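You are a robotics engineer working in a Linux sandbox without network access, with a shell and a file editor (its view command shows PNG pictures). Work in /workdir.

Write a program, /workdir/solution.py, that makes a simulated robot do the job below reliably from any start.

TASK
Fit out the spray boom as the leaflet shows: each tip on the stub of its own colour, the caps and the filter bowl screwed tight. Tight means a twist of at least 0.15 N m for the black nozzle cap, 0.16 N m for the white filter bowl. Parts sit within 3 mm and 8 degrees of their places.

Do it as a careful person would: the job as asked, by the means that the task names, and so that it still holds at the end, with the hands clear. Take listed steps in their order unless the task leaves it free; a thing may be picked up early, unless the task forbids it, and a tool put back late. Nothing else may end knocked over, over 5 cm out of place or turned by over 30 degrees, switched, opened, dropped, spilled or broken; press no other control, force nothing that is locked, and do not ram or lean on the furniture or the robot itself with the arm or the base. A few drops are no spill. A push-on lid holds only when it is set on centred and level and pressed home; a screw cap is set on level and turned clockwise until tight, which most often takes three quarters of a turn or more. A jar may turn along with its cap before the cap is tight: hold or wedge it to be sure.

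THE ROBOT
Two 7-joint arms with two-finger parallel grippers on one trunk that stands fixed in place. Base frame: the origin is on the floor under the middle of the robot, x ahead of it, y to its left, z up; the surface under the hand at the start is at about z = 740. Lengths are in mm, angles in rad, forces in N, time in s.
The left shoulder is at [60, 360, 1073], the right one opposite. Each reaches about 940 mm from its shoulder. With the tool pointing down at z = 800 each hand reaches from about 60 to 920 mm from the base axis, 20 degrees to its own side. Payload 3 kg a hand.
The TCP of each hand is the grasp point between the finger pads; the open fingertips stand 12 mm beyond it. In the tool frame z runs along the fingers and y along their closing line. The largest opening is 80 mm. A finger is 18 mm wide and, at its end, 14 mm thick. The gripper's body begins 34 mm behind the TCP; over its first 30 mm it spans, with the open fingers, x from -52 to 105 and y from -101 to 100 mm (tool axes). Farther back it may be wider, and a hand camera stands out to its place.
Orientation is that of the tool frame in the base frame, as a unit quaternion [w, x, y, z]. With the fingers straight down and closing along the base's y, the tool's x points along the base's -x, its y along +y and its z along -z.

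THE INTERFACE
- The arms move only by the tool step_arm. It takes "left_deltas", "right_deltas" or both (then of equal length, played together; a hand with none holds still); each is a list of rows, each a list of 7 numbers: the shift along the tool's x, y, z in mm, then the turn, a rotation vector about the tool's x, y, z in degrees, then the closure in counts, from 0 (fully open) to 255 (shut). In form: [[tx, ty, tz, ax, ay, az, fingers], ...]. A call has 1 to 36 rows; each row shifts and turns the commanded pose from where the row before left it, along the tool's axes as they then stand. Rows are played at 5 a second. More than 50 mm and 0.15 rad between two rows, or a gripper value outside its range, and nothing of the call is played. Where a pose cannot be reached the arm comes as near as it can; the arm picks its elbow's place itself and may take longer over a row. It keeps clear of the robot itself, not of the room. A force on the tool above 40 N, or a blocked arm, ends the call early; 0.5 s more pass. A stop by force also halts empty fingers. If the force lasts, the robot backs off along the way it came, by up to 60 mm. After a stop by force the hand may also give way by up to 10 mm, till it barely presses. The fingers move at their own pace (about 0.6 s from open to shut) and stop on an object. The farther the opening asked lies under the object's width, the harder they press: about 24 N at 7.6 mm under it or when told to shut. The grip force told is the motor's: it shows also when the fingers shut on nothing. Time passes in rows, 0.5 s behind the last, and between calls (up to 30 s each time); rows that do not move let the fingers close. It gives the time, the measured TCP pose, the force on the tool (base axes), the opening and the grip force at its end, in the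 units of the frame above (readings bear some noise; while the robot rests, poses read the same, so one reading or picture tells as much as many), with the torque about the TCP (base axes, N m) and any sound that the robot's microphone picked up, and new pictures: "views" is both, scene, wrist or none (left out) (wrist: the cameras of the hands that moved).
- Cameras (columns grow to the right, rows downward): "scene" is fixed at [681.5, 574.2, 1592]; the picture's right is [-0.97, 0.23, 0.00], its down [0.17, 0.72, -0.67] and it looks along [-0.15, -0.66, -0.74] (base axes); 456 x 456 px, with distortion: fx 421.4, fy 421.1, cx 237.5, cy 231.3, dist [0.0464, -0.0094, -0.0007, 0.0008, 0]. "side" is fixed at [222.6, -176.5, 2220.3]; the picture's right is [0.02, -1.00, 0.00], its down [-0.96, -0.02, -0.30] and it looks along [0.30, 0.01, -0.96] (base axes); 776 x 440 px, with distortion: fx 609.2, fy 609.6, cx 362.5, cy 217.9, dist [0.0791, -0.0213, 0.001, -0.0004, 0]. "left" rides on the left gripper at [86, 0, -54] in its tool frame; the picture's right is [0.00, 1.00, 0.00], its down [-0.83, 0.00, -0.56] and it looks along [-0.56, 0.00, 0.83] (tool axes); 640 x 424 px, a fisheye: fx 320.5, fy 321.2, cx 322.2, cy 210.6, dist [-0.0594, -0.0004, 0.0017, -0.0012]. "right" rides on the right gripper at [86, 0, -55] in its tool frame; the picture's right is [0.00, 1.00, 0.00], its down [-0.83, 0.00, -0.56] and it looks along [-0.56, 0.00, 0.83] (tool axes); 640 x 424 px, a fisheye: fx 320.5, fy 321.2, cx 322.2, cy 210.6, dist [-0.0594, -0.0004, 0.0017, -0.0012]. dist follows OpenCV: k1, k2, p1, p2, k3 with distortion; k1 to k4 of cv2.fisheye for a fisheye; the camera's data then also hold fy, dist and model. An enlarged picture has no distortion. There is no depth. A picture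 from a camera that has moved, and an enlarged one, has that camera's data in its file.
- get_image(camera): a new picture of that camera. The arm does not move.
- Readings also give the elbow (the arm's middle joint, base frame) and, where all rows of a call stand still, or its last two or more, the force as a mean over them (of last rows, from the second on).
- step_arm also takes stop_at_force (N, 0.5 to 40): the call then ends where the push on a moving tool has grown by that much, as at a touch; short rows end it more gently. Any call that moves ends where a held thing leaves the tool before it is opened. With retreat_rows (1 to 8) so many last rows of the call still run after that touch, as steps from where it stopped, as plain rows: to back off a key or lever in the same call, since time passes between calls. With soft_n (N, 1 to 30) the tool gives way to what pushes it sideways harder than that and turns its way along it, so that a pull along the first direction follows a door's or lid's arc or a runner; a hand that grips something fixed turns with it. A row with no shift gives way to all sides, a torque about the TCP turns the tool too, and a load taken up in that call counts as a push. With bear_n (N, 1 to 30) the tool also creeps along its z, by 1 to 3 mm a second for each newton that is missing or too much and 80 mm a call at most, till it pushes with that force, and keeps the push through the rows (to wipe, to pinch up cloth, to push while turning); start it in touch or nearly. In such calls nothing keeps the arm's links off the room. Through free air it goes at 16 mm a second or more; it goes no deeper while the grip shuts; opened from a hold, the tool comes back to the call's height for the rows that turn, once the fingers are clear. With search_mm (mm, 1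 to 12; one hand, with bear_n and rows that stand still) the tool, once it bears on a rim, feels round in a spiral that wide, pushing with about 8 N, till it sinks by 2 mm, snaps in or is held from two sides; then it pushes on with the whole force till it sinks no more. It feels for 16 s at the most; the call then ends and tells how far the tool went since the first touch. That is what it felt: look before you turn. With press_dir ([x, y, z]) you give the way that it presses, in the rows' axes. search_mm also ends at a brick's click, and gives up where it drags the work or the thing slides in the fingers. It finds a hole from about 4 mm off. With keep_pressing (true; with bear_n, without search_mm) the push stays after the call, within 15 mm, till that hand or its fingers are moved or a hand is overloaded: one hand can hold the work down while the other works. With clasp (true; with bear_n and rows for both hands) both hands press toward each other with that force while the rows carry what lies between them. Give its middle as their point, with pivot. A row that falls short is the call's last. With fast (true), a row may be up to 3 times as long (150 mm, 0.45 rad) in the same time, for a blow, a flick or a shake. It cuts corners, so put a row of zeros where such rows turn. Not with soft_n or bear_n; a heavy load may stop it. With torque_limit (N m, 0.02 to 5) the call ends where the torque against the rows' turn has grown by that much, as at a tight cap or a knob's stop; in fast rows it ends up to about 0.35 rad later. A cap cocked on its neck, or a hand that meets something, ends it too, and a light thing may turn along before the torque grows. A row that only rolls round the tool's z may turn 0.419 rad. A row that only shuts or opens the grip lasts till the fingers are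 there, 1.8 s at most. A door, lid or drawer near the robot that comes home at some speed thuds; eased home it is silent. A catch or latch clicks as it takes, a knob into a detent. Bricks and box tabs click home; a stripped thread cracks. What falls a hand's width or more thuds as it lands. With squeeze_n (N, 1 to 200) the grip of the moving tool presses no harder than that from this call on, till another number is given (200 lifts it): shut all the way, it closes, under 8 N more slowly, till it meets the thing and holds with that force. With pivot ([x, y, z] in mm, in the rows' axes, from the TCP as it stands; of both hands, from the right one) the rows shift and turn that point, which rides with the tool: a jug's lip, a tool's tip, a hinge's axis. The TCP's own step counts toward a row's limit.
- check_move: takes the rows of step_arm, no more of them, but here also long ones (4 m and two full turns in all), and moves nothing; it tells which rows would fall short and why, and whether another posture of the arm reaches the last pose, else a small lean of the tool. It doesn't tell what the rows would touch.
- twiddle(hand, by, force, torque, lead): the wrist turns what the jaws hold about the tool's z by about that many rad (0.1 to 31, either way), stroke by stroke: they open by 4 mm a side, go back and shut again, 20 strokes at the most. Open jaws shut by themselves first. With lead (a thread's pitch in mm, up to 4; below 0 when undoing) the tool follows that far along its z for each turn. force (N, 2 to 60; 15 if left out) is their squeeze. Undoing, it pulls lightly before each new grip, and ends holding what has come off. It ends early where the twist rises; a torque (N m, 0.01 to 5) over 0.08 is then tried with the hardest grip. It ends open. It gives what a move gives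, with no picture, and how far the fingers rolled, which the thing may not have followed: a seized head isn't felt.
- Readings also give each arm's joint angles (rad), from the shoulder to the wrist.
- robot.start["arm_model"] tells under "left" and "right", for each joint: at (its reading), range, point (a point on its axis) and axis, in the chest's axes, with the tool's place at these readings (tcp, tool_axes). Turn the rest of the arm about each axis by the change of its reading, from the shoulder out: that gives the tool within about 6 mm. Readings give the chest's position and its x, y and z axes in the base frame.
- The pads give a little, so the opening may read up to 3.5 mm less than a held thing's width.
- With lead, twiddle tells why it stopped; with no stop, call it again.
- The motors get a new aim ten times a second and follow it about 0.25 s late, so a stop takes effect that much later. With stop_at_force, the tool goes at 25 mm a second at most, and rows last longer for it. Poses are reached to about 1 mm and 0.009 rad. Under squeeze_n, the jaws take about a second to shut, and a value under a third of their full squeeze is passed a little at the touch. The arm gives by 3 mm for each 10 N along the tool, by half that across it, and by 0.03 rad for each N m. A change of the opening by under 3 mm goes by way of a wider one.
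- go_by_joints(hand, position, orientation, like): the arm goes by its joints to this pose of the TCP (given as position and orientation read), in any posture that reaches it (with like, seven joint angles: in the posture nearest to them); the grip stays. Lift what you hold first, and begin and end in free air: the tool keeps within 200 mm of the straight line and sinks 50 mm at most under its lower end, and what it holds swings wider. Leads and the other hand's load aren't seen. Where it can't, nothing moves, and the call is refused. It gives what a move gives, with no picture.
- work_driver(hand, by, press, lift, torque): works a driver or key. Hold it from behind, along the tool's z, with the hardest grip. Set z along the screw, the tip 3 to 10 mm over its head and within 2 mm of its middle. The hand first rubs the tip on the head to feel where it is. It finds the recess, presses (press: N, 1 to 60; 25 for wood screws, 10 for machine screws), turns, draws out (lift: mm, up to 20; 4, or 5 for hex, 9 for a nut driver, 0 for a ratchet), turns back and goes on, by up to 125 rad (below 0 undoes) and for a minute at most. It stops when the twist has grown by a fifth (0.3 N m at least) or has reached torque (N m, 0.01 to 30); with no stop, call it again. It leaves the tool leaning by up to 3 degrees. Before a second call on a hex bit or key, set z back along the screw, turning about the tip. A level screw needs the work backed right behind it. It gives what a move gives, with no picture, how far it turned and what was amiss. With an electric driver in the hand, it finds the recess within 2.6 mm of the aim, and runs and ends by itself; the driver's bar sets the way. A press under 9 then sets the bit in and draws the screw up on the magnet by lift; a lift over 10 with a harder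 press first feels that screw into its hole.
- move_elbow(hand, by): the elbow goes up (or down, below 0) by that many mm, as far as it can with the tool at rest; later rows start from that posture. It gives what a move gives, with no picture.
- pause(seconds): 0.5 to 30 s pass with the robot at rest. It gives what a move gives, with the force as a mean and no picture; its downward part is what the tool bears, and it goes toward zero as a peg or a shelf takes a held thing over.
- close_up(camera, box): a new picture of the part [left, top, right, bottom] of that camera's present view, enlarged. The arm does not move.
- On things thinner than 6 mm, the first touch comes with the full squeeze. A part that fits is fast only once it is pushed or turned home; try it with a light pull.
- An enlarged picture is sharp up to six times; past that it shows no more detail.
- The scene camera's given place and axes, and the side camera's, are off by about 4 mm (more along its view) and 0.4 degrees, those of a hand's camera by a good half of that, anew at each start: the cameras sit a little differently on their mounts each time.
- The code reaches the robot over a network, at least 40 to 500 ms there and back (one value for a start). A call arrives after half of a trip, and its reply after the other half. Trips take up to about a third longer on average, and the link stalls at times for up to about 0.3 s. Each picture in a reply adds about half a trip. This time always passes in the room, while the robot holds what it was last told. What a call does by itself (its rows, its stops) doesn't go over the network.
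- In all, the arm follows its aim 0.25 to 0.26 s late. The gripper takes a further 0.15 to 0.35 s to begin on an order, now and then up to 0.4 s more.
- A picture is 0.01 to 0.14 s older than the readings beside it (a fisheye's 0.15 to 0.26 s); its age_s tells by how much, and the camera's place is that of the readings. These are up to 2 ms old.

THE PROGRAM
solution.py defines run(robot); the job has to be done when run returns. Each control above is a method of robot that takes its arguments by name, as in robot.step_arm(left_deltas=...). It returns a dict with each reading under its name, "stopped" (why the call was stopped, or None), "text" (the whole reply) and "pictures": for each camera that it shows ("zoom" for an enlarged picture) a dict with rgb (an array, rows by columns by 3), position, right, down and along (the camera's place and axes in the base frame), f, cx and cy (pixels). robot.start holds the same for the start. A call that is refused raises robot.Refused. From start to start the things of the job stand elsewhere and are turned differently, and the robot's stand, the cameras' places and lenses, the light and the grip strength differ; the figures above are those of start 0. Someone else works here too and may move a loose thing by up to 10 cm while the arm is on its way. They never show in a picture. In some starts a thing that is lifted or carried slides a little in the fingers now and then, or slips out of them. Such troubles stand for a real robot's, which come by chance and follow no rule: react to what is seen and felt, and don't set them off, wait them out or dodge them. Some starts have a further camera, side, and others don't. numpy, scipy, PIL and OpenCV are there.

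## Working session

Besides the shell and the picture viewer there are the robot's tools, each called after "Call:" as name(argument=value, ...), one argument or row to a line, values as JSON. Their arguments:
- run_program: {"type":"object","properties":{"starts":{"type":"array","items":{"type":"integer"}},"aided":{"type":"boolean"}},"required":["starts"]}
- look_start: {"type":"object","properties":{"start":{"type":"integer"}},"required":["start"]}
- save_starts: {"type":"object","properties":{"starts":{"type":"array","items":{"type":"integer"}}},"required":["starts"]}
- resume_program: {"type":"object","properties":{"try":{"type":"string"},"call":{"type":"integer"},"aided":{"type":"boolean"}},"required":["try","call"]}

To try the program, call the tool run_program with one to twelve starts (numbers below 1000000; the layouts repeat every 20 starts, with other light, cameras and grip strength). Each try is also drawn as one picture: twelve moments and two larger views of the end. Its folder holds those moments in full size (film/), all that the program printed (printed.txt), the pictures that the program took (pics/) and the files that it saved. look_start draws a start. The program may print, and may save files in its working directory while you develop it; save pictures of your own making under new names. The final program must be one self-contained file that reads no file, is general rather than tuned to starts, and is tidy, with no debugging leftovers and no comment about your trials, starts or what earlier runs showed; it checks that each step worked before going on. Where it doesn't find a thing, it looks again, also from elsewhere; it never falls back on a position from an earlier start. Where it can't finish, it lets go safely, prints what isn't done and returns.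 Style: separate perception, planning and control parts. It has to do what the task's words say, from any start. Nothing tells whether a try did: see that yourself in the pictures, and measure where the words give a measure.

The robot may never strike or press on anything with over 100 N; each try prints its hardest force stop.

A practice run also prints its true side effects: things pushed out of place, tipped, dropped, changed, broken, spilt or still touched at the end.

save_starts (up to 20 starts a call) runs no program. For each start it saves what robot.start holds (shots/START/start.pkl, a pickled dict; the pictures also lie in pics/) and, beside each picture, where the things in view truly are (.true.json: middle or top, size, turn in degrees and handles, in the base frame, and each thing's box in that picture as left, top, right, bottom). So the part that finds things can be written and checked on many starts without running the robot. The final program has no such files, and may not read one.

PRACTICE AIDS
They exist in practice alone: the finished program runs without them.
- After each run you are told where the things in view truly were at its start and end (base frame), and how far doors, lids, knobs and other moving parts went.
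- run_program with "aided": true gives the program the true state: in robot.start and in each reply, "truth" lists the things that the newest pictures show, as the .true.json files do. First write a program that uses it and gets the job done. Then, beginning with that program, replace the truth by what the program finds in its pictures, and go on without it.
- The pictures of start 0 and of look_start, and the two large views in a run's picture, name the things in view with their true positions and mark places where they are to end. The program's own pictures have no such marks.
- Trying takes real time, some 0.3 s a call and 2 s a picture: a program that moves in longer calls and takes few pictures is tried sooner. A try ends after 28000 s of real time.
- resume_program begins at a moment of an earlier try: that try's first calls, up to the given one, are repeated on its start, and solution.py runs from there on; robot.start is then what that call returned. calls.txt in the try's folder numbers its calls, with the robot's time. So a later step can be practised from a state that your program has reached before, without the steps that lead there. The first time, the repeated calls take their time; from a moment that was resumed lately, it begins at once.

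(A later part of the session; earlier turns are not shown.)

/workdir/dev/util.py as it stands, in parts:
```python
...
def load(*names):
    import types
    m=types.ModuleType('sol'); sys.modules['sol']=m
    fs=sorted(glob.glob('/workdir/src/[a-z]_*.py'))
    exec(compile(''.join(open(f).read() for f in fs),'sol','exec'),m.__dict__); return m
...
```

```bash
cd /workdir; cat dev/util.py; cat dev/t_survey.py; cat dev/probe_lib.py; cat dev/stats.txt | head -80
```

```text
import sys,pickle,time,glob,re,json,os
import numpy as np,cv2
np.set_printoptions(precision=2,suppress=True,linewidth=170)
def load(*names):
    import types
    m=types.ModuleType('sol'); sys.modules['sol']=m
    fs=sorted(glob.glob('/workdir/src/[a-z]_*.py'))
    exec(compile(''.join(open(f).read() for f in fs),'sol','exec'),m.__dict__); return m
def tile(ims,cols,w):
    ims=[cv2.resize(i,(w,int(w*i.shape[0]/i.shape[1])),interpolation=cv2.INTER_AREA) for i in ims]
    H=max(i.shape[0] for i in ims); ims=[np.pad(i,((0,H-i.shape[0]),(0,0),(0,0))) for i in ims]
    while len(ims)%cols: ims.append(ims[0]*0)
    return np.vstack([np.hstack(ims[i:i+cols]) for i in range(0,len(ims),cols)])
def draw(v,X,txt='',col=(255,255,0),im=None):
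    if im is None: im=v.rgb[...,::-1].copy()
    for u in v.project(X):
        if 0<=u[0]<639 and 0<=u[1]<639: cv2.circle(im,(int(u[0]*16),int(u[1]*16)),18,col,-1,cv2.LINE_AA,4)
    cv2.putText(im,txt,(5,30),0,1,(0,255,255),2)
    return im
def truth(n):
    T={}
    for f in glob.glob(f'/workdir/shots/{n%20}/pics/*.true.json'):
        for t in json.load(open(f))['things']: T[(t['name'],*t['centre'])]=t
    return list(T.values())
from util import *
S=load(); ims=[]
fs=sorted(glob.glob('../runs/01[01]_start*/D.pkl'),key=lambda f:int(re.findall(r'start(\d+)',f)[0]))
if len(sys.argv)>1: fs=[f for f in fs if re.findall(r'start(\d+)',f)[0] in sys.argv[1:]]
for f in fs:
    n=int(re.findall(r'start(\d+)',f)[0]); D=pickle.load(open(f,'rb')); t0=time.time()
    V=[]
    for h,z in D: z=dict(z); z['rgb']=z['rgb'][:590]; V.append((h,S.View(z)))
    tint={h:S.table_tint([v for hh,v in V if hh==h][2]) for h in('left','right')}
    P=[(v,S.colour_masks(v,tint[h])) for h,v in V]
    b=S.Bench(S.find_stubs(P)); b.wall=S.find_wall(P,b); S.map_bench(P,b)
    allp=[p for v,m in P for p in S.find_parts(v,m,b)]; parts=S.merge_parts(allp)
    print(n,'neck',b.sockets['filter'].mouth[:2].round(),'ang %.1f'%b.angle,'wall',b.wall,'leaf',b.leaflet and (b.leaflet[0][:2].round(),round(S.bearing(b.leaflet[1])),round(b.leaflet[2])),'boards',[np.round(x).astype(int)[[3,4,6]].tolist() for x in b.boards],len(b.bare),'%.0fs'%(time.time()-t0))
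    cnt={k:sum(p.kind.name==k for p in parts) for k in S.KINDS}
    bad={k:c for k,c in cnt.items() if c!=(4 if k in('strainer','core','cap') else 1)}
    errs=[]
    for t in truth(n):
        if t['name'].split()[-1] not in 'strainer core tip cap screen bowl'.split(): continue
        c=[p for p in parts if p.kind.name.split()[-1]==t['name'].split()[-1] and np.linalg.norm(p.middle[:2]-t['centre'][:2])<12]
        if not c: print('   MISSED',t['name'],t['centre'],t['tilt']); continue
        errs.append(np.linalg.norm(c[0].middle-t['centre']))
        if abs(c[0].pose.lean-t['tilt'])>10 or errs[-1]>6: print('   OFF',t['name'],t['centre'],t['tilt'],c[0].middle,c[0].pose.lean,c[0].score)
    print('   err max %.1f'%max(errs),'min score %.2f'%min(p.score for p in parts),bad,[(p.kind.name,p.middle.round().tolist(),round(p.pose.lean),round(p.score,2)) for p in parts if p.kind.name in bad and p.score<.6])
import numpy as np, cv2, pickle
from scipy.spatial.transform import Rotation as Rot
np.set_printoptions(precision=2,suppress=True,linewidth=170)
DOWN=np.diag([-1.,1,-1])
def RZ(d): return Rot.from_euler('z',d,degrees=True).as_matrix()
def RY(d): return Rot.from_euler('y',d,degrees=True).as_matrix()
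def ori(yaw,tilt=0): return RZ(yaw)@RY(tilt)@DOWN
def project(c,P):
    P=np.atleast_2d(P)-c['position']
    x,y,z=P@c['right'],P@c['down'],P@c['along']
    r=np.hypot(x,y);t=np.arctan2(r,z);k=c['dist']
    td=t*(1+k[0]*t**2+k[1]*t**4+k[2]*t**6+k[3]*t**8); s=td/np.maximum(r,1e-9)
    return np.c_[c['cx']+c['f']*x*s,c['cy']+c['fy']*y*s]
LENS=dict(f=320.5,fy=321.2,cx=322.2,cy=210.6,dist=[-0.0594,-0.0004,0.0017,-0.0012])
class H:
    D=[]
    def __init__(s,robot,h):
        s.robot=robot; s.h=h; s.r=robot.start; s.g=int(round(255*(1-min(80,s.r[h+'_opening'])/80))); s.yaw=0; s.tilt=0; s.p,s.R=s.pose(); s.yaw=np.degrees(np.arctan2(-s.R[0,1],s.R[1,1]))
    def pose(s):
        q=s.r[s.h+'_orientation']; return np.array(s.r[s.h+'_position']),Rot.from_quat([q[1],q[2],q[3],q[0]]).as_matrix()
    def show(s,tag=''):
        r,h=s.r,s.h; print(f"{r['clock']:6.1f} {tag:10s}",h[0],r[h+'_position'],r[h+'_orientation'],'F',r.get(h+'_mean force',r[h+'_force']),r[h+'_ft_torque'],'op',r[h+'_opening'],r[h+'_grip_force'],r['stopped'] or '')
    def rows(s,rows,tag='',**k):
        s.r=s.robot.step_arm(**{s.h+'_deltas':rows},**k); s.show(tag)
        extra=[l for l in s.r['text'].split('\n') if not l.startswith(('clock','left_','right_','chest','left joints','right joints','stops so far','stopped in'))]
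        if extra: print('     ',extra)
    def move(s,p,yaw=None,tilt=None,step=45,tag='',gain=1,**k):
        y0,t0=s.yaw,s.tilt
        if yaw is not None: s.yaw=yaw
        if tilt is not None: s.tilt=tilt
        p0,R0=s.p,s.R; p=np.array(p,float)
        n=int(max(1,np.ceil(np.linalg.norm(p-p0)/step),np.ceil(np.hypot(s.yaw-y0,s.tilt-t0)/7.5)))
        rows=[];Rc=R0
        for i in range(1,n+1):
            R=ori(y0+(s.yaw-y0)*i/n,t0+(s.tilt-t0)*i/n)
            rows.append(list(Rc.T@(p-p0)/n)+list(np.degrees(Rot.from_matrix(Rc.T@R).as_rotvec()))+[s.g]); Rc=R
        s.rows(rows,tag,**k)
        m,Rm=s.pose()
        if s.r['stopped']: s.p=p0+(p-p0)*((m-p0)@(p-p0))/((p-p0)@(p-p0)); s.R=Rc
        else: s.p=p+.25*(m-p); s.R=Rc@Rot.from_rotvec(.25*Rot.from_matrix(Rc.T@Rm).as_rotvec()).as_matrix()
    def fine(s,p,yaw=None,tilt=None,tag='',step=45,tol=.45):
        s.move(p,yaw,tilt,tag=tag,step=step)
        for i in range(3):
            if np.linalg.norm((s.pose()[0]-p)[:2])<tol: break
            s.move(p,tag='  fine')
    def grip(s,width,**k):
        s.g=int(round(255*(1-width/80))); s.rows([[0]*6+[s.g]],'grip',**k)
    def zoom(s,tag,P,half=60):
        p,R=s.pose(); c=dict(LENS,position=p+R@[86,0,-54.5],right=R@[0,1,0],down=R@[-.827,0,-.562],along=R@[-.562,0,.827])
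        u,v=project(c,np.array(P,float))[0]
        u=np.clip(u,half,640-half);v=np.clip(v,half,424-half)
        z=s.robot.close_up(camera=s.h,box=[int(u-half),int(v-half),int(u+half),int(v+half)])['pictures']['zoom']
        H.D.append((tag,s.h,np.array(P,float),z,{k:v for k,v in s.r.items() if k not in('pictures','text','truth','arm_model')})); pickle.dump(H.D,open('D.pkl','wb'))
        cv2.imwrite(f'z{len(H.D):02d}_{tag}.png',z['rgb'][...,::-1])
START 0 ['scene', 'right', 'left', 'side'] [534.1, 117.7, 1034.5] [551.2, -391.8, 1024.8] [-0.0, 0.1, 1072.7]
    black nozzle cap [476.0, -402.0, 751.0] [32.0, 32.0, 22.0] -101.0 0 [740.0, 762.0] 
    black nozzle cap [727.0, -201.0, 751.0] [32.0, 32.0, 22.0] 145.0 0 [740.0, 762.0] 
    black nozzle cap [866.0, -247.0, 751.0] [32.0, 32.0, 22.0] -99.0 0 [740.0, 762.0] 
    blue nozzle tip [707.0, -299.0, 748.0] [19.0, 19.0, 17.0] -74.0 0 [740.0, 757.0] 
    brass swirl core [674.0, 263.0, 766.0] [14.0, 14.0, 12.0] -79.0 0 [760.0, 772.0] 
    brass swirl core [683.0, 218.0, 766.0] [14.0, 14.0, 12.0] -79.0 0 [760.0, 772.0] 
    brass swirl core [692.0, 173.0, 766.0] [14.0, 14.0, 12.0] -79.0 0 [760.0, 772.0] 
    brass swirl core [700.0, 128.0, 766.0] [14.0, 14.0, 12.0] -79.0 0 [760.0, 772.0] 
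    green nozzle tip [604.0, -283.0, 748.0] [19.0, 19.0, 17.0] 124.0 0 [740.0, 757.0] 
    orange filter screen [588.0, 36.0, 762.0] [22.0, 21.0, 44.0] -105.0 0 [740.0, 784.0] 
    red nozzle tip [617.0, -617.0, 748.0] [19.0, 19.0, 17.0] -71.0 0 [740.0, 757.0] 
    white nozzle strainer [484.0, 53.0, 753.0] [14.0, 14.0, 26.0] -52.0 0 [740.0, 766.0] 
    white nozzle strainer [554.0, 104.0, 753.0] [14.0, 14.0, 26.0] 9.0 0 [740.0, 766.0] 
    white nozzle strainer [556.0, 291.0, 753.0] [14.0, 14.0, 26.0] -171.0 0 [740.0, 766.0] 
    white nozzle strainer [577.0, 144.0, 753.0] [14.0, 14.0, 26.0] -161.0 0 [740.0, 766.0] 
    yellow nozzle tip [588.0, -36.0, 748.0] [19.0, 19.0, 17.0] 121.0 0 [740.0, 757.0] 
START 1 ['scene', 'right', 'left', 'side'] [595.2, 285.6, 1041.2] [610.6, -237.0, 1114.7] [0.2, -0.1, 1073.0]
    black nozzle cap [665.0, -341.0, 751.0] [32.0, 32.0, 22.0] -40.0 0 [740.0, 762.0] 
    black nozzle cap [688.0, -138.0, 751.0] [32.0, 32.0, 22.0] 18.0 0 [740.0, 762.0] 
    black nozzle cap [782.0, -369.0, 751.0] [32.0, 32.0, 22.0] -26.0 0 [740.0, 762.0] 
    blue nozzle tip [772.0, -257.0, 748.0] [19.0, 19.0, 17.0] -133.0 0 [740.0, 757.0] 
    brass swirl core [558.0, 222.0, 766.0] [14.0, 14.0, 12.0] -103.0 0 [760.0, 772.0] 
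    brass swirl core [568.0, 266.0, 766.0] [14.0, 14.0, 12.0] -103.0 0 [760.0, 772.0] 
    brass swirl core [578.0, 311.0, 766.0] [14.0, 14.0, 12.0] -103.0 0 [760.0, 772.0] 
    brass swirl core [588.0, 356.0, 766.0] [14.0, 14.0, 12.0] -103.0 0 [760.0, 772.0] 
    green nozzle tip [549.0, -156.0, 748.0] [19.0, 19.0, 17.0] 171.0 0 [740.0, 757.0] 
    orange filter screen [650.0, -25.0, 762.0] [22.0, 21.0, 44.0] -123.0 0 [740.0, 784.0] 
    red nozzle tip [493.0, -316.0, 748.0] [19.0, 19.0, 17.0] 148.0 0 [740.0, 757.0] 
    white nozzle strainer [424.0, 272.0, 753.0] [14.0, 14.0, 26.0] 136.0 0 [740.0, 766.0] 
    white nozzle strainer [706.0, 213.0, 753.0] [14.0, 14.0, 26.0] 171.0 0 [740.0, 766.0] 
    white nozzle strainer [734.0, -140.0, 753.0] [14.0, 14.0, 26.0] -20.0 0 [740.0, 766.0] 
    white nozzle strainer [744.0, 243.0, 753.0] [14.0, 14.0, 26.0] 29.0 0 [740.0, 766.0] 
    yellow nozzle tip [648.0, -494.0, 748.0] [19.0, 19.0, 17.0] 6.0 0 [740.0, 757.0] 
START 2 ['scene', 'right', 'left', 'side'] [498.8, 186.2, 1087.6] [597.5, -211.9, 1086.5] [-0.0, -0.0, 1073.3]
    black nozzle cap [540.0, -73.0, 751.0] [32.0, 32.0, 22.0] 119.0 0 [740.0, 762.0] 
    black nozzle cap [576.0, -316.0, 751.0] [32.0, 32.0, 22.0] 162.0 0 [740.0, 762.0] 
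    black nozzle cap [848.0, -350.0, 751.0] [32.0, 32.0, 22.0] -87.0 0 [740.0, 762.0] 
    blue nozzle tip [805.0, -219.0, 748.0] [19.0, 19.0, 17.0] -111.0 0 [740.0, 757.0] 
    brass swirl core [635.0, 212.0, 766.0] [14.0, 14.0, 12.0] -91.0 0 [760.0, 772.0] 
    brass swirl core [636.0, 258.0, 766.0] [14.0, 14.0, 12.0] -91.0 0 [760.0, 772.0] 
    brass swirl core [637.0, 304.0, 766.0] [14.0, 14.0, 12.0] -91.0 0 [760.0, 772.0] 
    brass swirl core [638.0, 350.0, 766.0] [14.0, 14.0, 12.0] -91.0 0 [760.0, 772.0] 
    green nozzle tip [564.0, -542.0, 748.0] [19.0, 19.0, 17.0] 84.0 0 [740.0, 757.0] 
    orange filter screen [777.0, 223.0, 762.0] [22.0, 21.0, 44.0] 154.0 0 [740.0, 784.0] 
    red nozzle tip [677.0, -396.0, 760.0] [19.0, 19.0, 17.0] -92.0 0 [752.0, 769.0] 
    white nozzle strainer [450.0, 223.0, 753.0] [14.0, 14.0, 26.0] -100.0 0 [740.0, 766.0] 
    white nozzle strainer [545.0, 410.0, 753.0] [14.0, 14.0, 26.0] 91.0 0 [740.0, 766.0] 
    white nozzle strainer [748.0, 442.0, 753.0] [14.0, 14.0, 26.0] -114.0 0 [740.0, 766.0] 
    white nozzle strainer [795.0, -172.0, 753.0] [14.0, 14.0, 26.0] 153.0 0 [740.0, 766.0] 
    yellow nozzle tip [577.0, -244.0, 748.0] [19.0, 19.0, 17.0] 127.0 0 [740.0, 757.0] 
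START 3 ['scene', 'right', 'left', 'side'] [506.5, 252.5, 1029.6] [587.2, -273.3, 1108.6] [-0.2, 0.1, 1073.0]
    black nozzle cap [768.0, -12.0, 751.0] [32.0, 32.0, 22.0] 2.0 0 [740.0, 762.0] 
    black nozzle cap [770.0, -214.0, 751.0] [32.0, 32.0, 22.0] 56.0 0 [740.0, 762.0] 
    black nozzle cap [779.0, -288.0, 751.0] [32.0, 32.0, 22.0] 48.0 0 [740.0, 762.0] 
    blue nozzle tip [785.0, -388.0, 748.0] [19.0, 19.0, 17.0] -151.0 0 [740.0, 757.0] 
    brass swirl core [815.0, 253.0, 766.0] [14.0, 14.0, 12.0] -76.0 0 [760.0, 772.0] 
    brass swirl core [826.0, 209.0, 766.0] [14.0, 14.0, 12.0] -76.0 0 [760.0, 772.0] 
    brass swirl core [837.0, 164.0, 766.0] [14.0, 14.0, 12.0] -76.0 0 [760.0, 772.0] 
    brass swirl core [849.0, 119.0, 766.0] [14.0, 14.0, 12.0] -76.0 0 [760.0, 772.0] 
    green nozzle tip [777.0, -466.0, 748.0] [19.0, 19.0, 17.0] 150.0 0 [740.0, 757.0] 
    orange filter screen [768.0, -60.0, 762.0] [22.0, 21.0, 44.0] -142.0 0 [740.0, 784.0] 
    red nozzle tip [596.0, -226.0, 748.0] [19.0, 19.0, 17.0] 124.0 0 [740.0, 757.0] 
    white nozzle strainer [631.0, 121.0, 753.0] [14.0, 14.0, 26.0] -88.0 0 [740.0, 766.0] 
    white nozzle strainer [735.0, 357.0, 753.0] [14.0, 14.0, 26.0] -69.0 0 [740.0, 766.0] 
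    white nozzle strainer [751.0, 296.0, 753.0] [14.0, 14.0, 26.0] -124.0 0 [740.0, 766.0] 
    white nozzle strainer [858.0, -135.0, 753.0] [14.0, 14.0, 26.0] -18.0 0 [740.0, 766.0] 
    yellow nozzle tip [615.0, -137.0, 748.0] [19.0, 19.0, 17.0] 128.0 0 [740.0, 757.0] 
START 4 ['scene', 'right', 'left', 'side'] [476.3, 191.9, 1009.3] [470.0, -267.1, 1038.1] [-0.1, -0.2, 1072.9]
    black nozzle cap [653.0, 50.0, 751.0] [32.0, 32.0, 22.0] 9.0 0 [740.0, 762.0] 
    black nozzle cap [684.0, -224.0, 751.0] [32.0, 32.0, 22.0] -123.0 0 [740.0, 762.0] 
    black nozzle cap [769.0, -427.0, 751.0] [32.0, 32.0, 22.0] -172.0 0 [740.0, 762.0] 
    blue nozzle tip [491.0, -210.0, 748.0] [19.0, 19.0, 17.0] -78.0 0 [740.0, 757.0] 
    brass swirl core [705.0, 189.0, 766.0] [14.0, 14.0, 12.0] -104.0 0 [760.0, 772.0] 
    brass swirl core [717.0, 233.0, 766.0] [14.0, 14.0, 12.0] -104.0 0 [760.0, 772.0] 
    brass swirl core [728.0, 278.0, 766.0] [14.0, 14.0, 12.0] -104.0 0 [760.0, 772.0] 
    brass swirl core [739.0, 322.0, 766.0] [14.0, 14.0, 12.0] -104.0 0 [760.0, 772.0] 
    green nozzle tip [522.0, -340.0, 748.0] [19.0, 19.0, 17.0] -54.0 0 [740.0, 757.0] 
    orange filter screen [805.0, -67.0, 762.0] [22.0, 21.0, 44.0] -15.0 0 [740.0, 784.0] 
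    red nozzle tip [791.0, -263.0, 748.0] [19.0, 19.0, 17.0] 14.0 0 [740.0, 757.0] 
```

```bash
cd /workdir; cat solution.py; cat dev/grip.py | head -80; cat dev/t_fit.py; ls runs/016_start0 runs/018_start0; cat runs/018_start0/printed.txt | cut -c1-250 | head -40
```

```text
import numpy as np, cv2, pickle
from scipy.spatial.transform import Rotation as Rot
np.set_printoptions(precision=2,suppress=True,linewidth=170)
DOWN=np.diag([-1.,1,-1])
def RZ(d): return Rot.from_euler('z',d,degrees=True).as_matrix()
def RY(d): return Rot.from_euler('y',d,degrees=True).as_matrix()
def ori(yaw,tilt=0): return RZ(yaw)@RY(tilt)@DOWN
def project(c,P):
    P=np.atleast_2d(P)-c['position']
    x,y,z=P@c['right'],P@c['down'],P@c['along']
    r=np.hypot(x,y);t=np.arctan2(r,z);k=c['dist']
    td=t*(1+k[0]*t**2+k[1]*t**4+k[2]*t**6+k[3]*t**8); s=td/np.maximum(r,1e-9)
    return np.c_[c['cx']+c['f']*x*s,c['cy']+c['fy']*y*s]
LENS=dict(f=320.5,fy=321.2,cx=322.2,cy=210.6,dist=[-0.0594,-0.0004,0.0017,-0.0012])
class H:
    D=[]
    def __init__(s,robot,h):
        s.robot=robot; s.h=h; s.r=robot.start; s.g=int(round(255*(1-min(80,s.r[h+'_opening'])/80))); s.yaw=0; s.tilt=0; s.p,s.R=s.pose(); s.yaw=np.degrees(np.arctan2(-s.R[0,1],s.R[1,1]))
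    def pose(s):
        q=s.r[s.h+'_orientation']; return np.array(s.r[s.h+'_position']),Rot.from_quat([q[1],q[2],q[3],q[0]]).as_matrix()
    def show(s,tag=''):
        r,h=s.r,s.h; print(f"{r['clock']:6.1f} {tag:10s}",h[0],r[h+'_position'],r[h+'_orientation'],'F',r.get(h+'_mean force',r[h+'_force']),r[h+'_ft_torque'],'op',r[h+'_opening'],r[h+'_grip_force'],r['stopped'] or '')
    def rows(s,rows,tag='',**k):
        s.r=s.robot.step_arm(**{s.h+'_deltas':rows},**k); s.show(tag)
        extra=[l for l in s.r['text'].split('\n') if not l.startswith(('clock','left_','right_','chest','left joints','right joints','stops so far','stopped in'))]
        if extra: print('     ',extra)
    def move(s,p,yaw=None,tilt=None,step=45,tag='',gain=1,**k):
        y0,t0=s.yaw,s.tilt
        if yaw is not None: s.yaw=yaw
        if tilt is not None: s.tilt=tilt
        p0,R0=s.p,s.R; p=np.array(p,float)
        n=int(max(1,np.ceil(np.linalg.norm(p-p0)/step),np.ceil(np.hypot(s.yaw-y0,s.tilt-t0)/7.5)))
        rows=[];Rc=R0
        for i in range(1,n+1):
            R=ori(y0+(s.yaw-y0)*i/n,t0+(s.tilt-t0)*i/n)
            rows.append(list(Rc.T@(p-p0)/n)+list(np.degrees(Rot.from_matrix(Rc.T@R).as_rotvec()))+[s.g]); Rc=R
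        s.rows(rows,tag,**k)
        m,Rm=s.pose()
        if s.r['stopped']: s.p=p0+(p-p0)*((m-p0)@(p-p0))/((p-p0)@(p-p0)); s.R=Rc
        else: s.p=p+.25*(m-p); s.R=Rc@Rot.from_rotvec(.25*Rot.from_matrix(Rc.T@Rm).as_rotvec()).as_matrix()
    def fine(s,p,yaw=None,tilt=None,tag='',step=45,tol=.45):
        s.move(p,yaw,tilt,tag=tag,step=step)
        for i in range(3):
            if np.linalg.norm((s.pose()[0]-p)[:2])<tol: break
            s.move(p,tag='  fine')
    def grip(s,width,**k):
        s.g=int(round(255*(1-width/80))); s.rows([[0]*6+[s.g]],'grip',**k)
    def zoom(s,tag,P,half=60):
        p,R=s.pose(); c=dict(LENS,position=p+R@[86,0,-54.5],right=R@[0,1,0],down=R@[-.827,0,-.562],along=R@[-.562,0,.827])
        u,v=project(c,np.array(P,float))[0]
        u=np.clip(u,half,640-half);v=np.clip(v,half,424-half)
        z=s.robot.close_up(camera=s.h,box=[int(u-half),int(v-half),int(u+half),int(v+half)])['pictures']['zoom']
        H.D.append((tag,s.h,np.array(P,float),z,{k:v for k,v in s.r.items() if k not in('pictures','text','truth','arm_model')})); pickle.dump(H.D,open('D.pkl','wb'))
        cv2.imwrite(f'z{len(H.D):02d}_{tag}.png',z['rgb'][...,::-1])
def run(robot):
    R=H(robot,'right'); Y=[649.8,-31.4]; N=np.array([649.8,-109.5])
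    def tr(T):
        r=robot.get_image(camera='right')
        th=r['truth']; th=th['things'] if isinstance(th,dict) else th
        print('   truth',[(t['name'][-4:],t['centre'][2],t['yaw']) for t in th if np.hypot(t['centre'][0]-T[0],t['centre'][1]-T[1])<5])
    for T,z,w in ((Y,825,46),(N,833,58)):
        R.grip(w); R.move([*T,890],yaw=0); R.fine([*T,z],step=15); tr(T)
        for tq in (.15,.22,.3,.3,.4,.6,1.):
            R.r=robot.twiddle(hand='right',by=2,force=15,torque=tq,lead=1.25); t=[l for l in R.r['text'].split('\n') if not l.startswith(('left','right','chest','clock'))]; print(tq,R.r['clock'],t)
            tr(T)
        R.p,R.R=R.pose(); R.g=int(255*(1-R.r['right_opening']/80))
        R.yaw=np.degrees(np.arctan2(-R.R[1,0],-R.R[0,0]))
        R.move([*T,890])
from fit0 import *
from base import pose
D=pickle.load(open('../runs/009_start0/D.pkl','rb')); ims=[]
for z,r in D:
    v=View(z); v.set(np.array([1.37,-.42,0,-.38,-.28,-.07])); p,R=pose(r,'left'); im=v.rgb[::-1,::-1,::-1].copy()
    e=R.T@(v.p-p); ax=np.argmax(abs(e)); o=[i for i in range(3) if i!=ax]
    for a in range(-120,121,20):
        for b in (range(-160,21,20) if ax!=2 else range(-120,121,20)):
            L=np.zeros(3); L[o[0]]=a; L[o[1]]=b; L[2]-=34*(ax==2); u=639-v.proj(p+R@L); cv2.circle(im,tuple(u.astype(int)),2,(0,0,255) if a and b else (255,0,0),-1)
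    cv2.putText(im,str(e.round()),(5,20),0,.6,(0,255,255)); ims.append(im)
cv2.imwrite('m.png',tile([ims[i] for i in (0,1,2,4,5,6)],3,640))
from util import *
S=load()
cal={'left':np.load('baL.npy')[:6]*[1,1,1,.01,.01,.01],'right':np.load('baR.npy')[:6]*[1,1,0,.01,.01,.01]}
K={'strainer':(S.STRAINER,740),'core':(S.CORE,760),'tip':(S.TIP,740),'cap':(S.CAP,740),'screen':(S.SCREEN,740),'bowl':(S.BOWL,740)}
for c in S.COLOURS: K[c]=(S.STUB,816)
K['neck']=(S.NECK,802)
ims=[]
for run in ('006','007','014','015'):
    for tag,h,P,z,r in pickle.load(open(f'../runs/{run}_start0/D.pkl','rb')):
        k=tag.replace('_pre','')
        if k not in K: continue
        sh,fl=K[k]; v=S.View(z,cal[h]); t=time.time()
        p,sc=S.search(v,sh,[S.Pose(np.array([P[0],P[1],fl],float))],10)
        a=S.refine(v,sh,p,np.diag([2,2,.01])); b=S.refine(v,sh,a,np.diag([3,3,3]))
        print(f'{tag:12s}',h[0],'%.2f'%sc,p.foot[:2],a.foot[:2],'free',b.foot,'d %.0f'%np.linalg.norm(v.eye-a.foot),'%.2fs'%(time.time()-t))
        ims.append(draw(v,S.outline(v,sh,a)[0],tag))
print(len(ims)); cv2.imwrite('m.png',tile(ims,9,220))
runs/016_start0:
D.pkl
calls.txt
film
film.png
pics
printed.txt
solution.py
z01_tw.png
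z02_done.png
z03_tw.png
z04_done.png

runs/018_start0:
calls.txt
film
film.png
pics
printed.txt
solution.py
 371.8 grip       r [648.7, -31.2, 880.4] [0.002, -0.195, 0.981, -0.002] F [0.15, -0.03, 0.07] [0.03, 0.0, -0.03] op 45.9 0.2 
 373.1            r [650.1, -31.2, 889.9] [0.002, 0.001, 1.0, -0.001] F [-0.3, -0.4, -0.5] [0.03, 0.0, -0.01] op 45.9 0.1 
 374.7            r [650.3, -31.1, 825.4] [0.002, -0.001, 1.0, -0.001] F [0.3, 0.1, 0.3] [-0.01, -0.02, 0.0] op 45.9 0.1 
 375.5   fine     r [650.2, -31.2, 825.3] [0.002, -0.001, 1.0, -0.001] F [0.4, 0.8, -0.4] [-0.02, 0.05, 0.0] op 45.9 0.0 
   truth [(' tip', 824.0, 135.0), (' cap', 817.0, 139.0)]
0.15 388.3 ['fingers rolled: 0.0', 'strokes: 2', 'stopped: the twist at the wrist rose to the torque asked for']
   truth [(' tip', 824.0, 135.0), (' cap', 817.0, 141.0)]
0.22 401.4 ['fingers rolled: 0.0', 'strokes: 2', 'stopped: the twist at the wrist rose to the torque asked for']
   truth [(' tip', 824.0, 135.0), (' cap', 817.0, 141.0)]
0.3 414.4 ['fingers rolled: 0.017', 'strokes: 2', 'stopped: the twist at the wrist rose to the torque asked for']
   truth [(' tip', 824.0, 135.0), (' cap', 817.0, 139.0)]
0.3 432.2 ['fingers rolled: 2.007', 'strokes: 3']
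   truth [(' tip', 824.0, 134.0), (' cap', 817.0, 136.0)]
0.4 456.9 ['fingers rolled: 2.007', 'strokes: 3']
   truth [(' tip', 824.0, 134.0), (' cap', 817.0, 135.0)]
0.6 483.0 ['fingers rolled: 2.007', 'strokes: 3']
   truth [(' tip', 824.0, 134.0), (' cap', 817.0, 134.0)]
1.0 507.6 ['fingers rolled: 2.007', 'strokes: 3']
   truth [(' tip', 824.0, 134.0), (' cap', 817.0, 134.0)]
 508.8            r [649.9, -32.5, 889.7] [0.002, 0.32, 0.947, 0.0] F [0.5, -0.3, -0.3] [-0.02, 0.0, 0.0] op 49.8 0.0 
 510.1 grip       r [649.8, -32.4, 889.9] [0.002, 0.32, 0.947, 0.0] F [0.15, -0.15, -0.05] [0.01, 0.0, 0.02] op 57.6 0.0 
 511.8            r [648.9, -109.8, 890.5] [0.001, -0.001, 1.0, 0.0] F [0.1, -0.7, 0.1] [0.03, 0.02, -0.02] op 57.6 0.1 
 513.3            r [650.3, -109.5, 832.7] [0.0, 0.0, 1.0, 0.0] F [-0.6, -0.5, 0.3] [0.0, 0.01, 0.03] op 57.6 0.1 
 514.1   fine     r [650.2, -109.6, 832.7] [0.001, 0.0, 1.0, 0.0] F [-0.1, 0.0, 0.7] [0.01, -0.02, 0.01] op 57.6 0.1 
   truth [('bowl', 815.0, 29.0)]
0.15 526.9 ['fingers rolled: 0.0', 'strokes: 2', 'stopped: the twist at the wrist rose to the torque asked for']
   truth [('bowl', 815.0, 27.0)]
0.22 540.0 ['fingers rolled: 0.017', 'strokes: 2', 'stopped: the twist at the wrist rose to the torque asked for']
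   truth [('bowl', 815.0, 23.0)]
0.3 554.3 ['fingers rolled: 0.035', 'strokes: 2', 'stopped: the twist at the wrist rose to the torque asked for']
   truth [('bowl', 815.0, 23.0)]
0.3 568.5 ['fingers rolled: 0.035', 'strokes: 2', 'stopped: the twist at the wrist rose to the torque asked for']
   truth [('bowl', 815.0, 23.0)]
0.4 581.8 ['fingers rolled: 0.035', 'strokes: 2', 'stopped: the twist at the wrist rose to the torque asked for']
   truth [('bowl', 815.0, 22.0)]
0.6 600.9 ['fingers rolled: 2.007', 'strokes: 2']
   truth [('bowl', 815.0, 21.0)]
1.0 626.9 ['fingers rolled: 2.007', 'strokes: 3']
   truth [('bowl', 815.0, 21.0)]
 628.1            r [650.3, -109.5, 889.8] [0.0, 0.597, 0.802, 0.001] F [0.0, -0.3, -0.2] [-0.01, 0.04, -0.01] op 62.8 0.1 
```

View /workdir/start0/pics/000_scene.png

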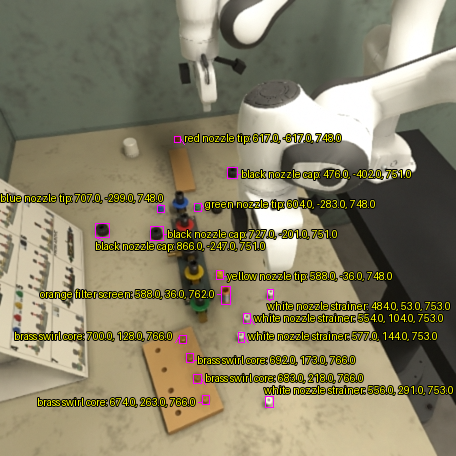

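View /workdir/start0/pics/000_left.png

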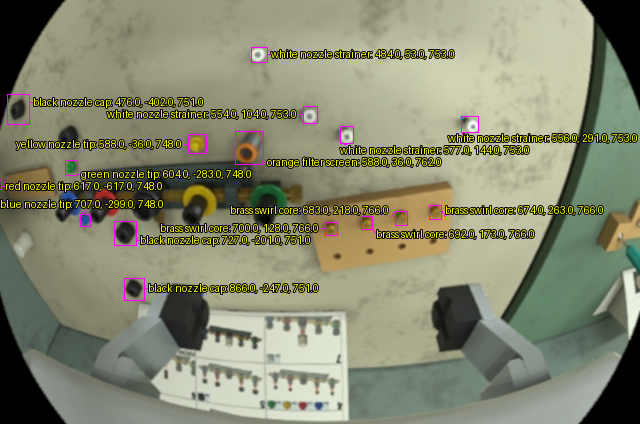

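```bash
cd /workdir; for r in 012 014 015 016; do echo == $r; sed -n '/^def run/,$p' runs/${r}_start0/solution.py; done; echo; sed -n '/^def run/,$p' runs/010_start0/solution.py;  sed -n '/^def run/,$p' runs/007_start0/solution.py
```

```text
== 012
def run(robot):
    L,R=H(robot,'left'),H(robot,'right')
    R.move([400,-420,1020])
    Y=[649.8,-31.4]
    for tag,xy,top,hold,dia,height,down in (('strainer',[553.4,104.4],766,5,14,26,28),('core',[682.8,218.2],772,5,14,12,16),('tip',[587.6,-35.7],757.3,14,19,17.3,16)):
        put(L,tag,xy,top,hold,dia,Y,819+(8 if tag=='tip' else 3*(tag=='core')),down,height)
        L.move(L.pose()[0]+[0,0,.6]); L.grip(dia+10); L.move([*Y,870],step=20); L.zoom(tag+'_done',[*Y,816]); 
        L.move([Y[0]-40,Y[1],850]); L.zoom(tag+'_done2',[*Y,816]); L.move([*Y,900])
    N=[649.8,-109.5]
    put(L,'screen',[587.6,36.3],784,10,22,N,805,35,44)
    L.move(L.pose()[0]+[0,0,.6]); L.grip(32); L.move([*N,890],step=20); L.zoom('screen_done',[*N,816]);L.move([N[0]-50,N[1],870]); L.zoom('screen_done2',[*N,816],80)
    L.move([*N,950]); L.zoom('leaflet',[950,-100,800],200);L.move([600,100,950]); L.zoom('leaflet',[950,-100,800],200)
    L.move([400,420,1020])
== 014
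def run(robot):
    L,R=H(robot,'left'),H(robot,'right')
    R.move([400,-420,1020])
    Y=[649.8,-31.4]
    for tag,xy,top,hold,dia,height,down,tilt,dx in (('strainer',[553.4,104.4],766,8.5,14,26,20.5,0,0),('core',[682.8,218.2],772,7.5,14,12,11,0,0),('tip',[587.6,-35.7],757.3,12.5,19,17.3,14,-25,0)):
        put(L,tag,xy,top,hold,dia,Y,819+(8 if tag=='tip' else 3*(tag=='core')),down,height,tilt,dx)
        L.grip(dia+10); L.move([*Y,870],step=20,tilt=0); L.zoom(tag+'_done',[*Y,816]); L.move([*Y,900])
    N=[649.8,-109.5]
    put(L,'screen',[587.6,36.3],784,14,22,N,805,16,44)
    L.grip(32); L.move([*N,890],step=20); L.zoom('screen_done',[*N,816])
    L.move([400,420,1020])
    R.r=L.r
    put(R,'cap',[475.7,-401.8],762,14,32,Y,836,30,22)
    R.rows([[0]*6+[R.g]]*3,'still')
== 015
def run(robot):
    R=H(robot,'right'); R.g=255; Y=[649.8,-31.4]
    R.r=robot.twiddle(hand='right',by=15,force=15,torque=0.25,lead=2); R.show('tw'); print(R.r['text'])
    R.zoom('tw',[*Y,820],90)
    R.p,R.R=R.pose(); R.g=int(255*(1-R.r['right_opening']/80))
    R.yaw=np.degrees(np.arctan2(-R.R[1,0],-R.R[0,0])); print(R.yaw)
    R.move([*Y,870],yaw=0); R.zoom('capdone',[*Y,820],70)
    N=np.array([649.8,-109.5]); B=np.array([767.2,-575.2])
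    R.grip(58); R.move([*Y,920]); R.move([*B,920]); R.move([*B,840]); R.zoom('bowl_pre',[*B,770],100)
    R.move([*B,850],yaw=-60); R.zoom('bowl_pre',[*B,770],100); R.move([*B,840],yaw=0)
    R.fine([*B,785],step=15); R.grip(0,squeeze_n=20); R.zoom('bowl_grip',[*B,770],130)
    R.move([*B,930]); R.move([*N,930]); R.fine([*N,885]); R.zoom('bowl_over',[*N,850],130)
    R.move([*N,830],step=3,stop_at_force=4,tag='insert'); R.zoom('bowl_in',[*N,820],130)
    R.r=robot.twiddle(hand='right',by=15,force=15,torque=0.25,lead=2); R.show('tw'); print(R.r['text'])
    R.zoom('tw',[*N,820],130)
    R.p,R.R=R.pose(); R.g=int(255*(1-R.r['right_opening']/80))
    R.yaw=np.degrees(np.arctan2(-R.R[1,0],-R.R[0,0])); print(R.yaw)
    R.move([*N,890],yaw=0); R.zoom('bowldone',[*N,820],100)
== 016
def run(robot):
    R=H(robot,'right'); Y=[649.8,-31.4]; N=np.array([649.8,-109.5])
    for T,z,w in ((N,834,58),(Y,827,46)):
        R.grip(w); R.move([*T,890]); R.fine([*T,z],step=15)
        for i in range(3):
            R.r=robot.twiddle(hand='right',by=15,force=15,torque=0.22,lead=1.3); R.show('tw'); t=[l for l in R.r['text'].split('\n') if not l.startswith(('left','right','chest','clock'))]; print(t, [k for k in R.r if not k.startswith(('left','right','chest'))])
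            if R.r['fingers rolled']<14.5: break
        R.zoom('tw',[*T,820],130)
        R.p,R.R=R.pose(); R.g=int(255*(1-R.r['right_opening']/80))
        R.yaw=np.degrees(np.arctan2(-R.R[1,0],-R.R[0,0])); print(R.yaw)
        R.move([*T,z-1],yaw=20)
        R.grip(0,squeeze_n=200)
        R.rows([[0]*6+[255]]*3,'still')
        for i in range(3):
            R.rows([[0,0,0,0,0,1.5,255]]*12,'turn',torque_limit=.22); print(R.r['stopped'])
            R.rows([[0]*6+[255]]*3,'still')
            if R.r['right_ft_torque'][2]>.2: break
        R.grip(w); R.p,R.R=R.pose(); R.yaw=np.degrees(np.arctan2(-R.R[1,0],-R.R[0,0]))
        R.move([*T,880],yaw=0); R.zoom('done',[*T,820],100)

def run(robot):
    b=B(robot); D=[]; b.show=lambda *a:None
    for h,ys in (('left',(20,210,400)),('right',(-170,-360,-550))):
        o='right' if h=='left' else 'left'
        b.move(o,[400,450 if o=='left' else -450,1020],DOWN)
        for x,y in [(370,y) for y in ys[::-1]]+[(620,y) for y in ys]:
            b.move(h,[x+86,y,1016],DOWN)
            D.append((h,robot.close_up(camera=h,box=[172,0,472,300])['pictures']['zoom']))
    pickle.dump(D,open('D.pkl','wb'))
def run(robot):
    b=B(robot); D=[]; yy={'left':0,'right':0}
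    def look(h,P,yaw,tilt,dist,half=54,tag=''):
        R=RZ(yaw)@RY(tilt)@DOWN
        campos=np.array(P)-dist*(R@np.array([-.56,0,.83]))
        p=campos-R@np.array([86,0,-54.5])
        if abs(yaw-yy[h])>100: b.move(h,pose(b.r,h)[0],RZ((yaw+yy[h])/2)@DOWN)
        yy[h]=yaw
        b.move(h,p,R)
        b.r=robot.pause(seconds=0.5)
        r=robot.close_up(camera=h,box=[322-half,211-half,322+half,211+half])
        D.append((tag,h,P,r['pictures']['zoom'],{k:v for k,v in b.r.items() if k!='pictures'}))
    h='left'
    b.move(h,[600,100,950],DOWN)
    b.move('right',[500,-450,1000],DOWN)
    G=[653,48,800];Y=[653,-26,800];F=[655,-110,800]
    for yaw,tilt,dist in((0,0,190),(-60,0,190),(-120,0,190),(-170,0,190),(-90,-25,190),(60,0,190),(0,25,190),(0,-35,190),(0,0,280)):
        look(h,G,yaw,tilt,dist,60,'green')
    for yaw,tilt,dist in((0,0,190),(-90,0,190),(0,25,190),(0,-35,190)):
        look(h,F,yaw,tilt,dist,60,'neck')
    for yaw,tilt,dist in((0,0,190),(-90,0,190)):
        look(h,Y,yaw,tilt,dist,60,'yellow')
    for tag,P in (('strainer',[554,104,753]),('screen',[588,36,762]),('tip',[588,-36,748]),('core',[683,218,766])):
        for yaw,tilt,dist in((0,0,210),(0,25,210),(0,-35,240)): look(h,P,yaw,tilt,dist,54,tag)
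    pickle.dump(D,open('D.pkl','wb'))
```

```bash
cd /workdir; python3 - <<'E'
import pickle,numpy as np
np.set_printoptions(precision=3,suppress=True,linewidth=200)
d=pickle.load(open('shots/0/start.pkl','rb'))
for k,v in d.items():
    if k=='pictures':
        for c,p in v.items(): print(c,{a:(b.shape if a=='rgb' else b) for a,b in p.items()})
    elif k=='truth': print(k,type(v))
    else: print(k,v if k!='text' else v[:1500])
E
```

```text
stopped None
text clock: 0.0
left_position: [534.1, 117.7, 1034.5]
left_orientation: [0.0, 0.0, 1.0, 0.0]
left_force: [-0.9, 0.2, 0.2]
left_ft_torque: [0.01, -0.01, 0.02]
left_opening: 80.2
left_grip_force: 0.0
left_joint angles: [0.37, -0.005, 0.103, 2.175, 0.0, 0.972, 0.473]
left_elbow: [133.1, 325.0, 1390.4]
right_position: [551.2, -391.8, 1024.8]
right_orientation: [0.0, 0.0, 1.0, 0.0]
right_force: [-0.8, 0.2, -0.1]
right_ft_torque: [-0.02, 0.0, 0.04]
right_opening: 80.0
right_grip_force: 0.0
right_joint angles: [-0.082, -0.108, 0.016, 2.323, 0.002, 0.927, -0.068]
right_elbow: [109.1, -362.0, 1397.5]
chest position: [-0.0, 0.1, 1072.7]
chest axes: [[1.0, 0.0004, 0.0], [-0.0004, 1.0, 0.0], [0.0, 0.0, 1.0]]
clock 0.0
left_position [534.1, 117.7, 1034.5]
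left_orientation [0.0, 0.0, 1.0, 0.0]
left_force [-0.9, 0.2, 0.2]
left_ft_torque [0.01, -0.01, 0.02]
left_opening 80.2
left_grip_force 0.0
left_joint angles [0.37, -0.005, 0.103, 2.175, 0.0, 0.972, 0.473]
left_elbow [133.1, 325.0, 1390.4]
right_position [551.2, -391.8, 1024.8]
right_orientation [0.0, 0.0, 1.0, 0.0]
right_force [-0.8, 0.2, -0.1]
right_ft_torque [-0.02, 0.0, 0.04]
right_opening 80.0
right_grip_force 0.0
right_joint angles [-0.082, -0.108, 0.016, 2.323, 0.002, 0.927, -0.068]
right_elbow [109.1, -362.0, 1397.5]
chest position [-0.0, 0.1, 1072.7]
chest axes [[1.0, 0.0004, 0.0], [-0.0004, 1.0, 0.0], [0.0, 0.0, 1.0]]
scene {'position': array([ 681.5,  574.2, 1592. ]), 'right': array([-0.974,  0.226,  0.   ]), 'down': array([ 0.167,  0.72 , -0.673]), 'along': array([-0.152, -0.656, -0.739]), 'f': 421.4, 'cx': 237.5, 'cy': 231.3, 'fy': 421.1, 'dist': array([ 0.046, -0.009, -0.001,  0.001,  0.   ]), 'model': 'radial', 'age_s': 0.09, 'rgb': (456, 456, 3)}
right {'position': array([ 465.9, -391.8, 1079.9]), 'right': array([-0.002,  1.   ,  0.   ]), 'down': array([0.827, 0.002, 0.562]), 'along': array([ 0.562,  0.001, -0.827]), 'f': 320.5, 'cx': 322.2, 'cy': 210.6, 'fy': 321.2, 'dist': array([-0.059, -0.   ,  0.002, -0.001]), 'model': 'fisheye', 'age_s': 0.238, 'rgb': (424, 640, 3)}
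left {'position': array([ 448.1,  117.8, 1089. ]), 'right': array([-0.002,  1.   ,  0.   ]), 'down': array([0.827, 0.001, 0.562]), 'along': array([ 0.562,  0.001, -0.827]), 'f': 320.5, 'cx': 322.2, 'cy': 210.6, 'fy': 321.2, 'dist': array([-0.059, -0.   ,  0.002, -0.001]), 'model': 'fisheye', 'age_s': 0.246, 'rgb': (424, 640, 3)}
side {'position': array([ 222.6, -176.5, 2220.3]), 'right': array([ 0.022, -1.   ,  0.   ]), 'down': array([-0.955, -0.021, -0.295]), 'along': array([ 0.295,  0.006, -0.955]), 'f': 609.2, 'cx': 362.5, 'cy': 217.9, 'fy': 609.6, 'dist': array([ 0.079, -0.021,  0.001, -0.   ,  0.   ]), 'model': 'radial', 'age_s': 0.107, 'rgb': (440, 776, 3)}
arm_model {'left': {'at': [0.37018, -0.00576, 0.10263, 2.17485, 0.0007, 0.9725, 0.47281], 'range': [[-2.86234, 2.86234], [-1.72788, 1.72788], [-2.86234, 2.86234], [0.10472, 3.03687], [-2.86234, 2.86234], [-0.57596, 3.12414], [-3.64774, 2.07694]], 'point': [[60.0, 360.0, 0.0], [60.0, 360.0, 0.0], [58.3, 360.7, 316.0], [131.8, 323.1, 316.5], [455.7, 157.5, 168.4], [455.7, 157.5, 168.4], [534.0, 117.5, 61.4]], 'axis': [[0.0, 0.0, -1.0], [0.3618, 0.9323, 0.0], [0.0054, -0.0021, -1.0], [0.4554, 0.8903, 0.0006], [-0.7358, 0.376, 0.5632], [0.455, 0.8905, 0.0001], [-0.0001, 0.0, 1.0]], 'slides': [False, False, False, False, False, False, False], 'tcp': [534.0, 117.5, -38.6], 'tool_axes': [[-1.0, -0.0004, -0.0001], [-0.0004, 1.0, 0.0], [0.0001, 0.0, -1.0]]}, 'right': {'at': [-0.08168, -0.10891, 0.01623, 2.32356, 0.00209, 0.92694, -0.0672], 'range': [[-2.86234, 2.86234], [-1.72788, 1.72788], [-2.86234, 2.86234], [0.10472, 3.03687], [-2.86234, 2.86234], [-0.57596, 3.12414], [-3.64774, 2.07694]], 'point': [[60.0, -360.0, 0.0], [60.0, -360.0, 0.0], [25.7, -357.2, 314.1], [107.6, -362.5, 323.1], [463.5, -386.2, 158.6], [463.5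, -386.2, 158.6], [551.3, -392.0, 51.6]], 'axis': [[0.0, 0.0, 1.0], [0.0815, 0.9967, 0.0], [-0.1084, 0.0089, 0.9941], [0.0654, 0.9979, -0.0018], [0.7981, -0.0534, -0.6002], [0.0667, 0.9978, 0.0], [0.0001, -0.0001, -1.0]], 'slides': [False, False, False, False, False, False, False], 'tcp': [551.3, -392.0, -48.4], 'tool_axes': [[-1.0, -0.0005, -0.0001], [-0.0005, 1.0, -0.0001], [0.0001, -0.0001, -1.0]]}}
```

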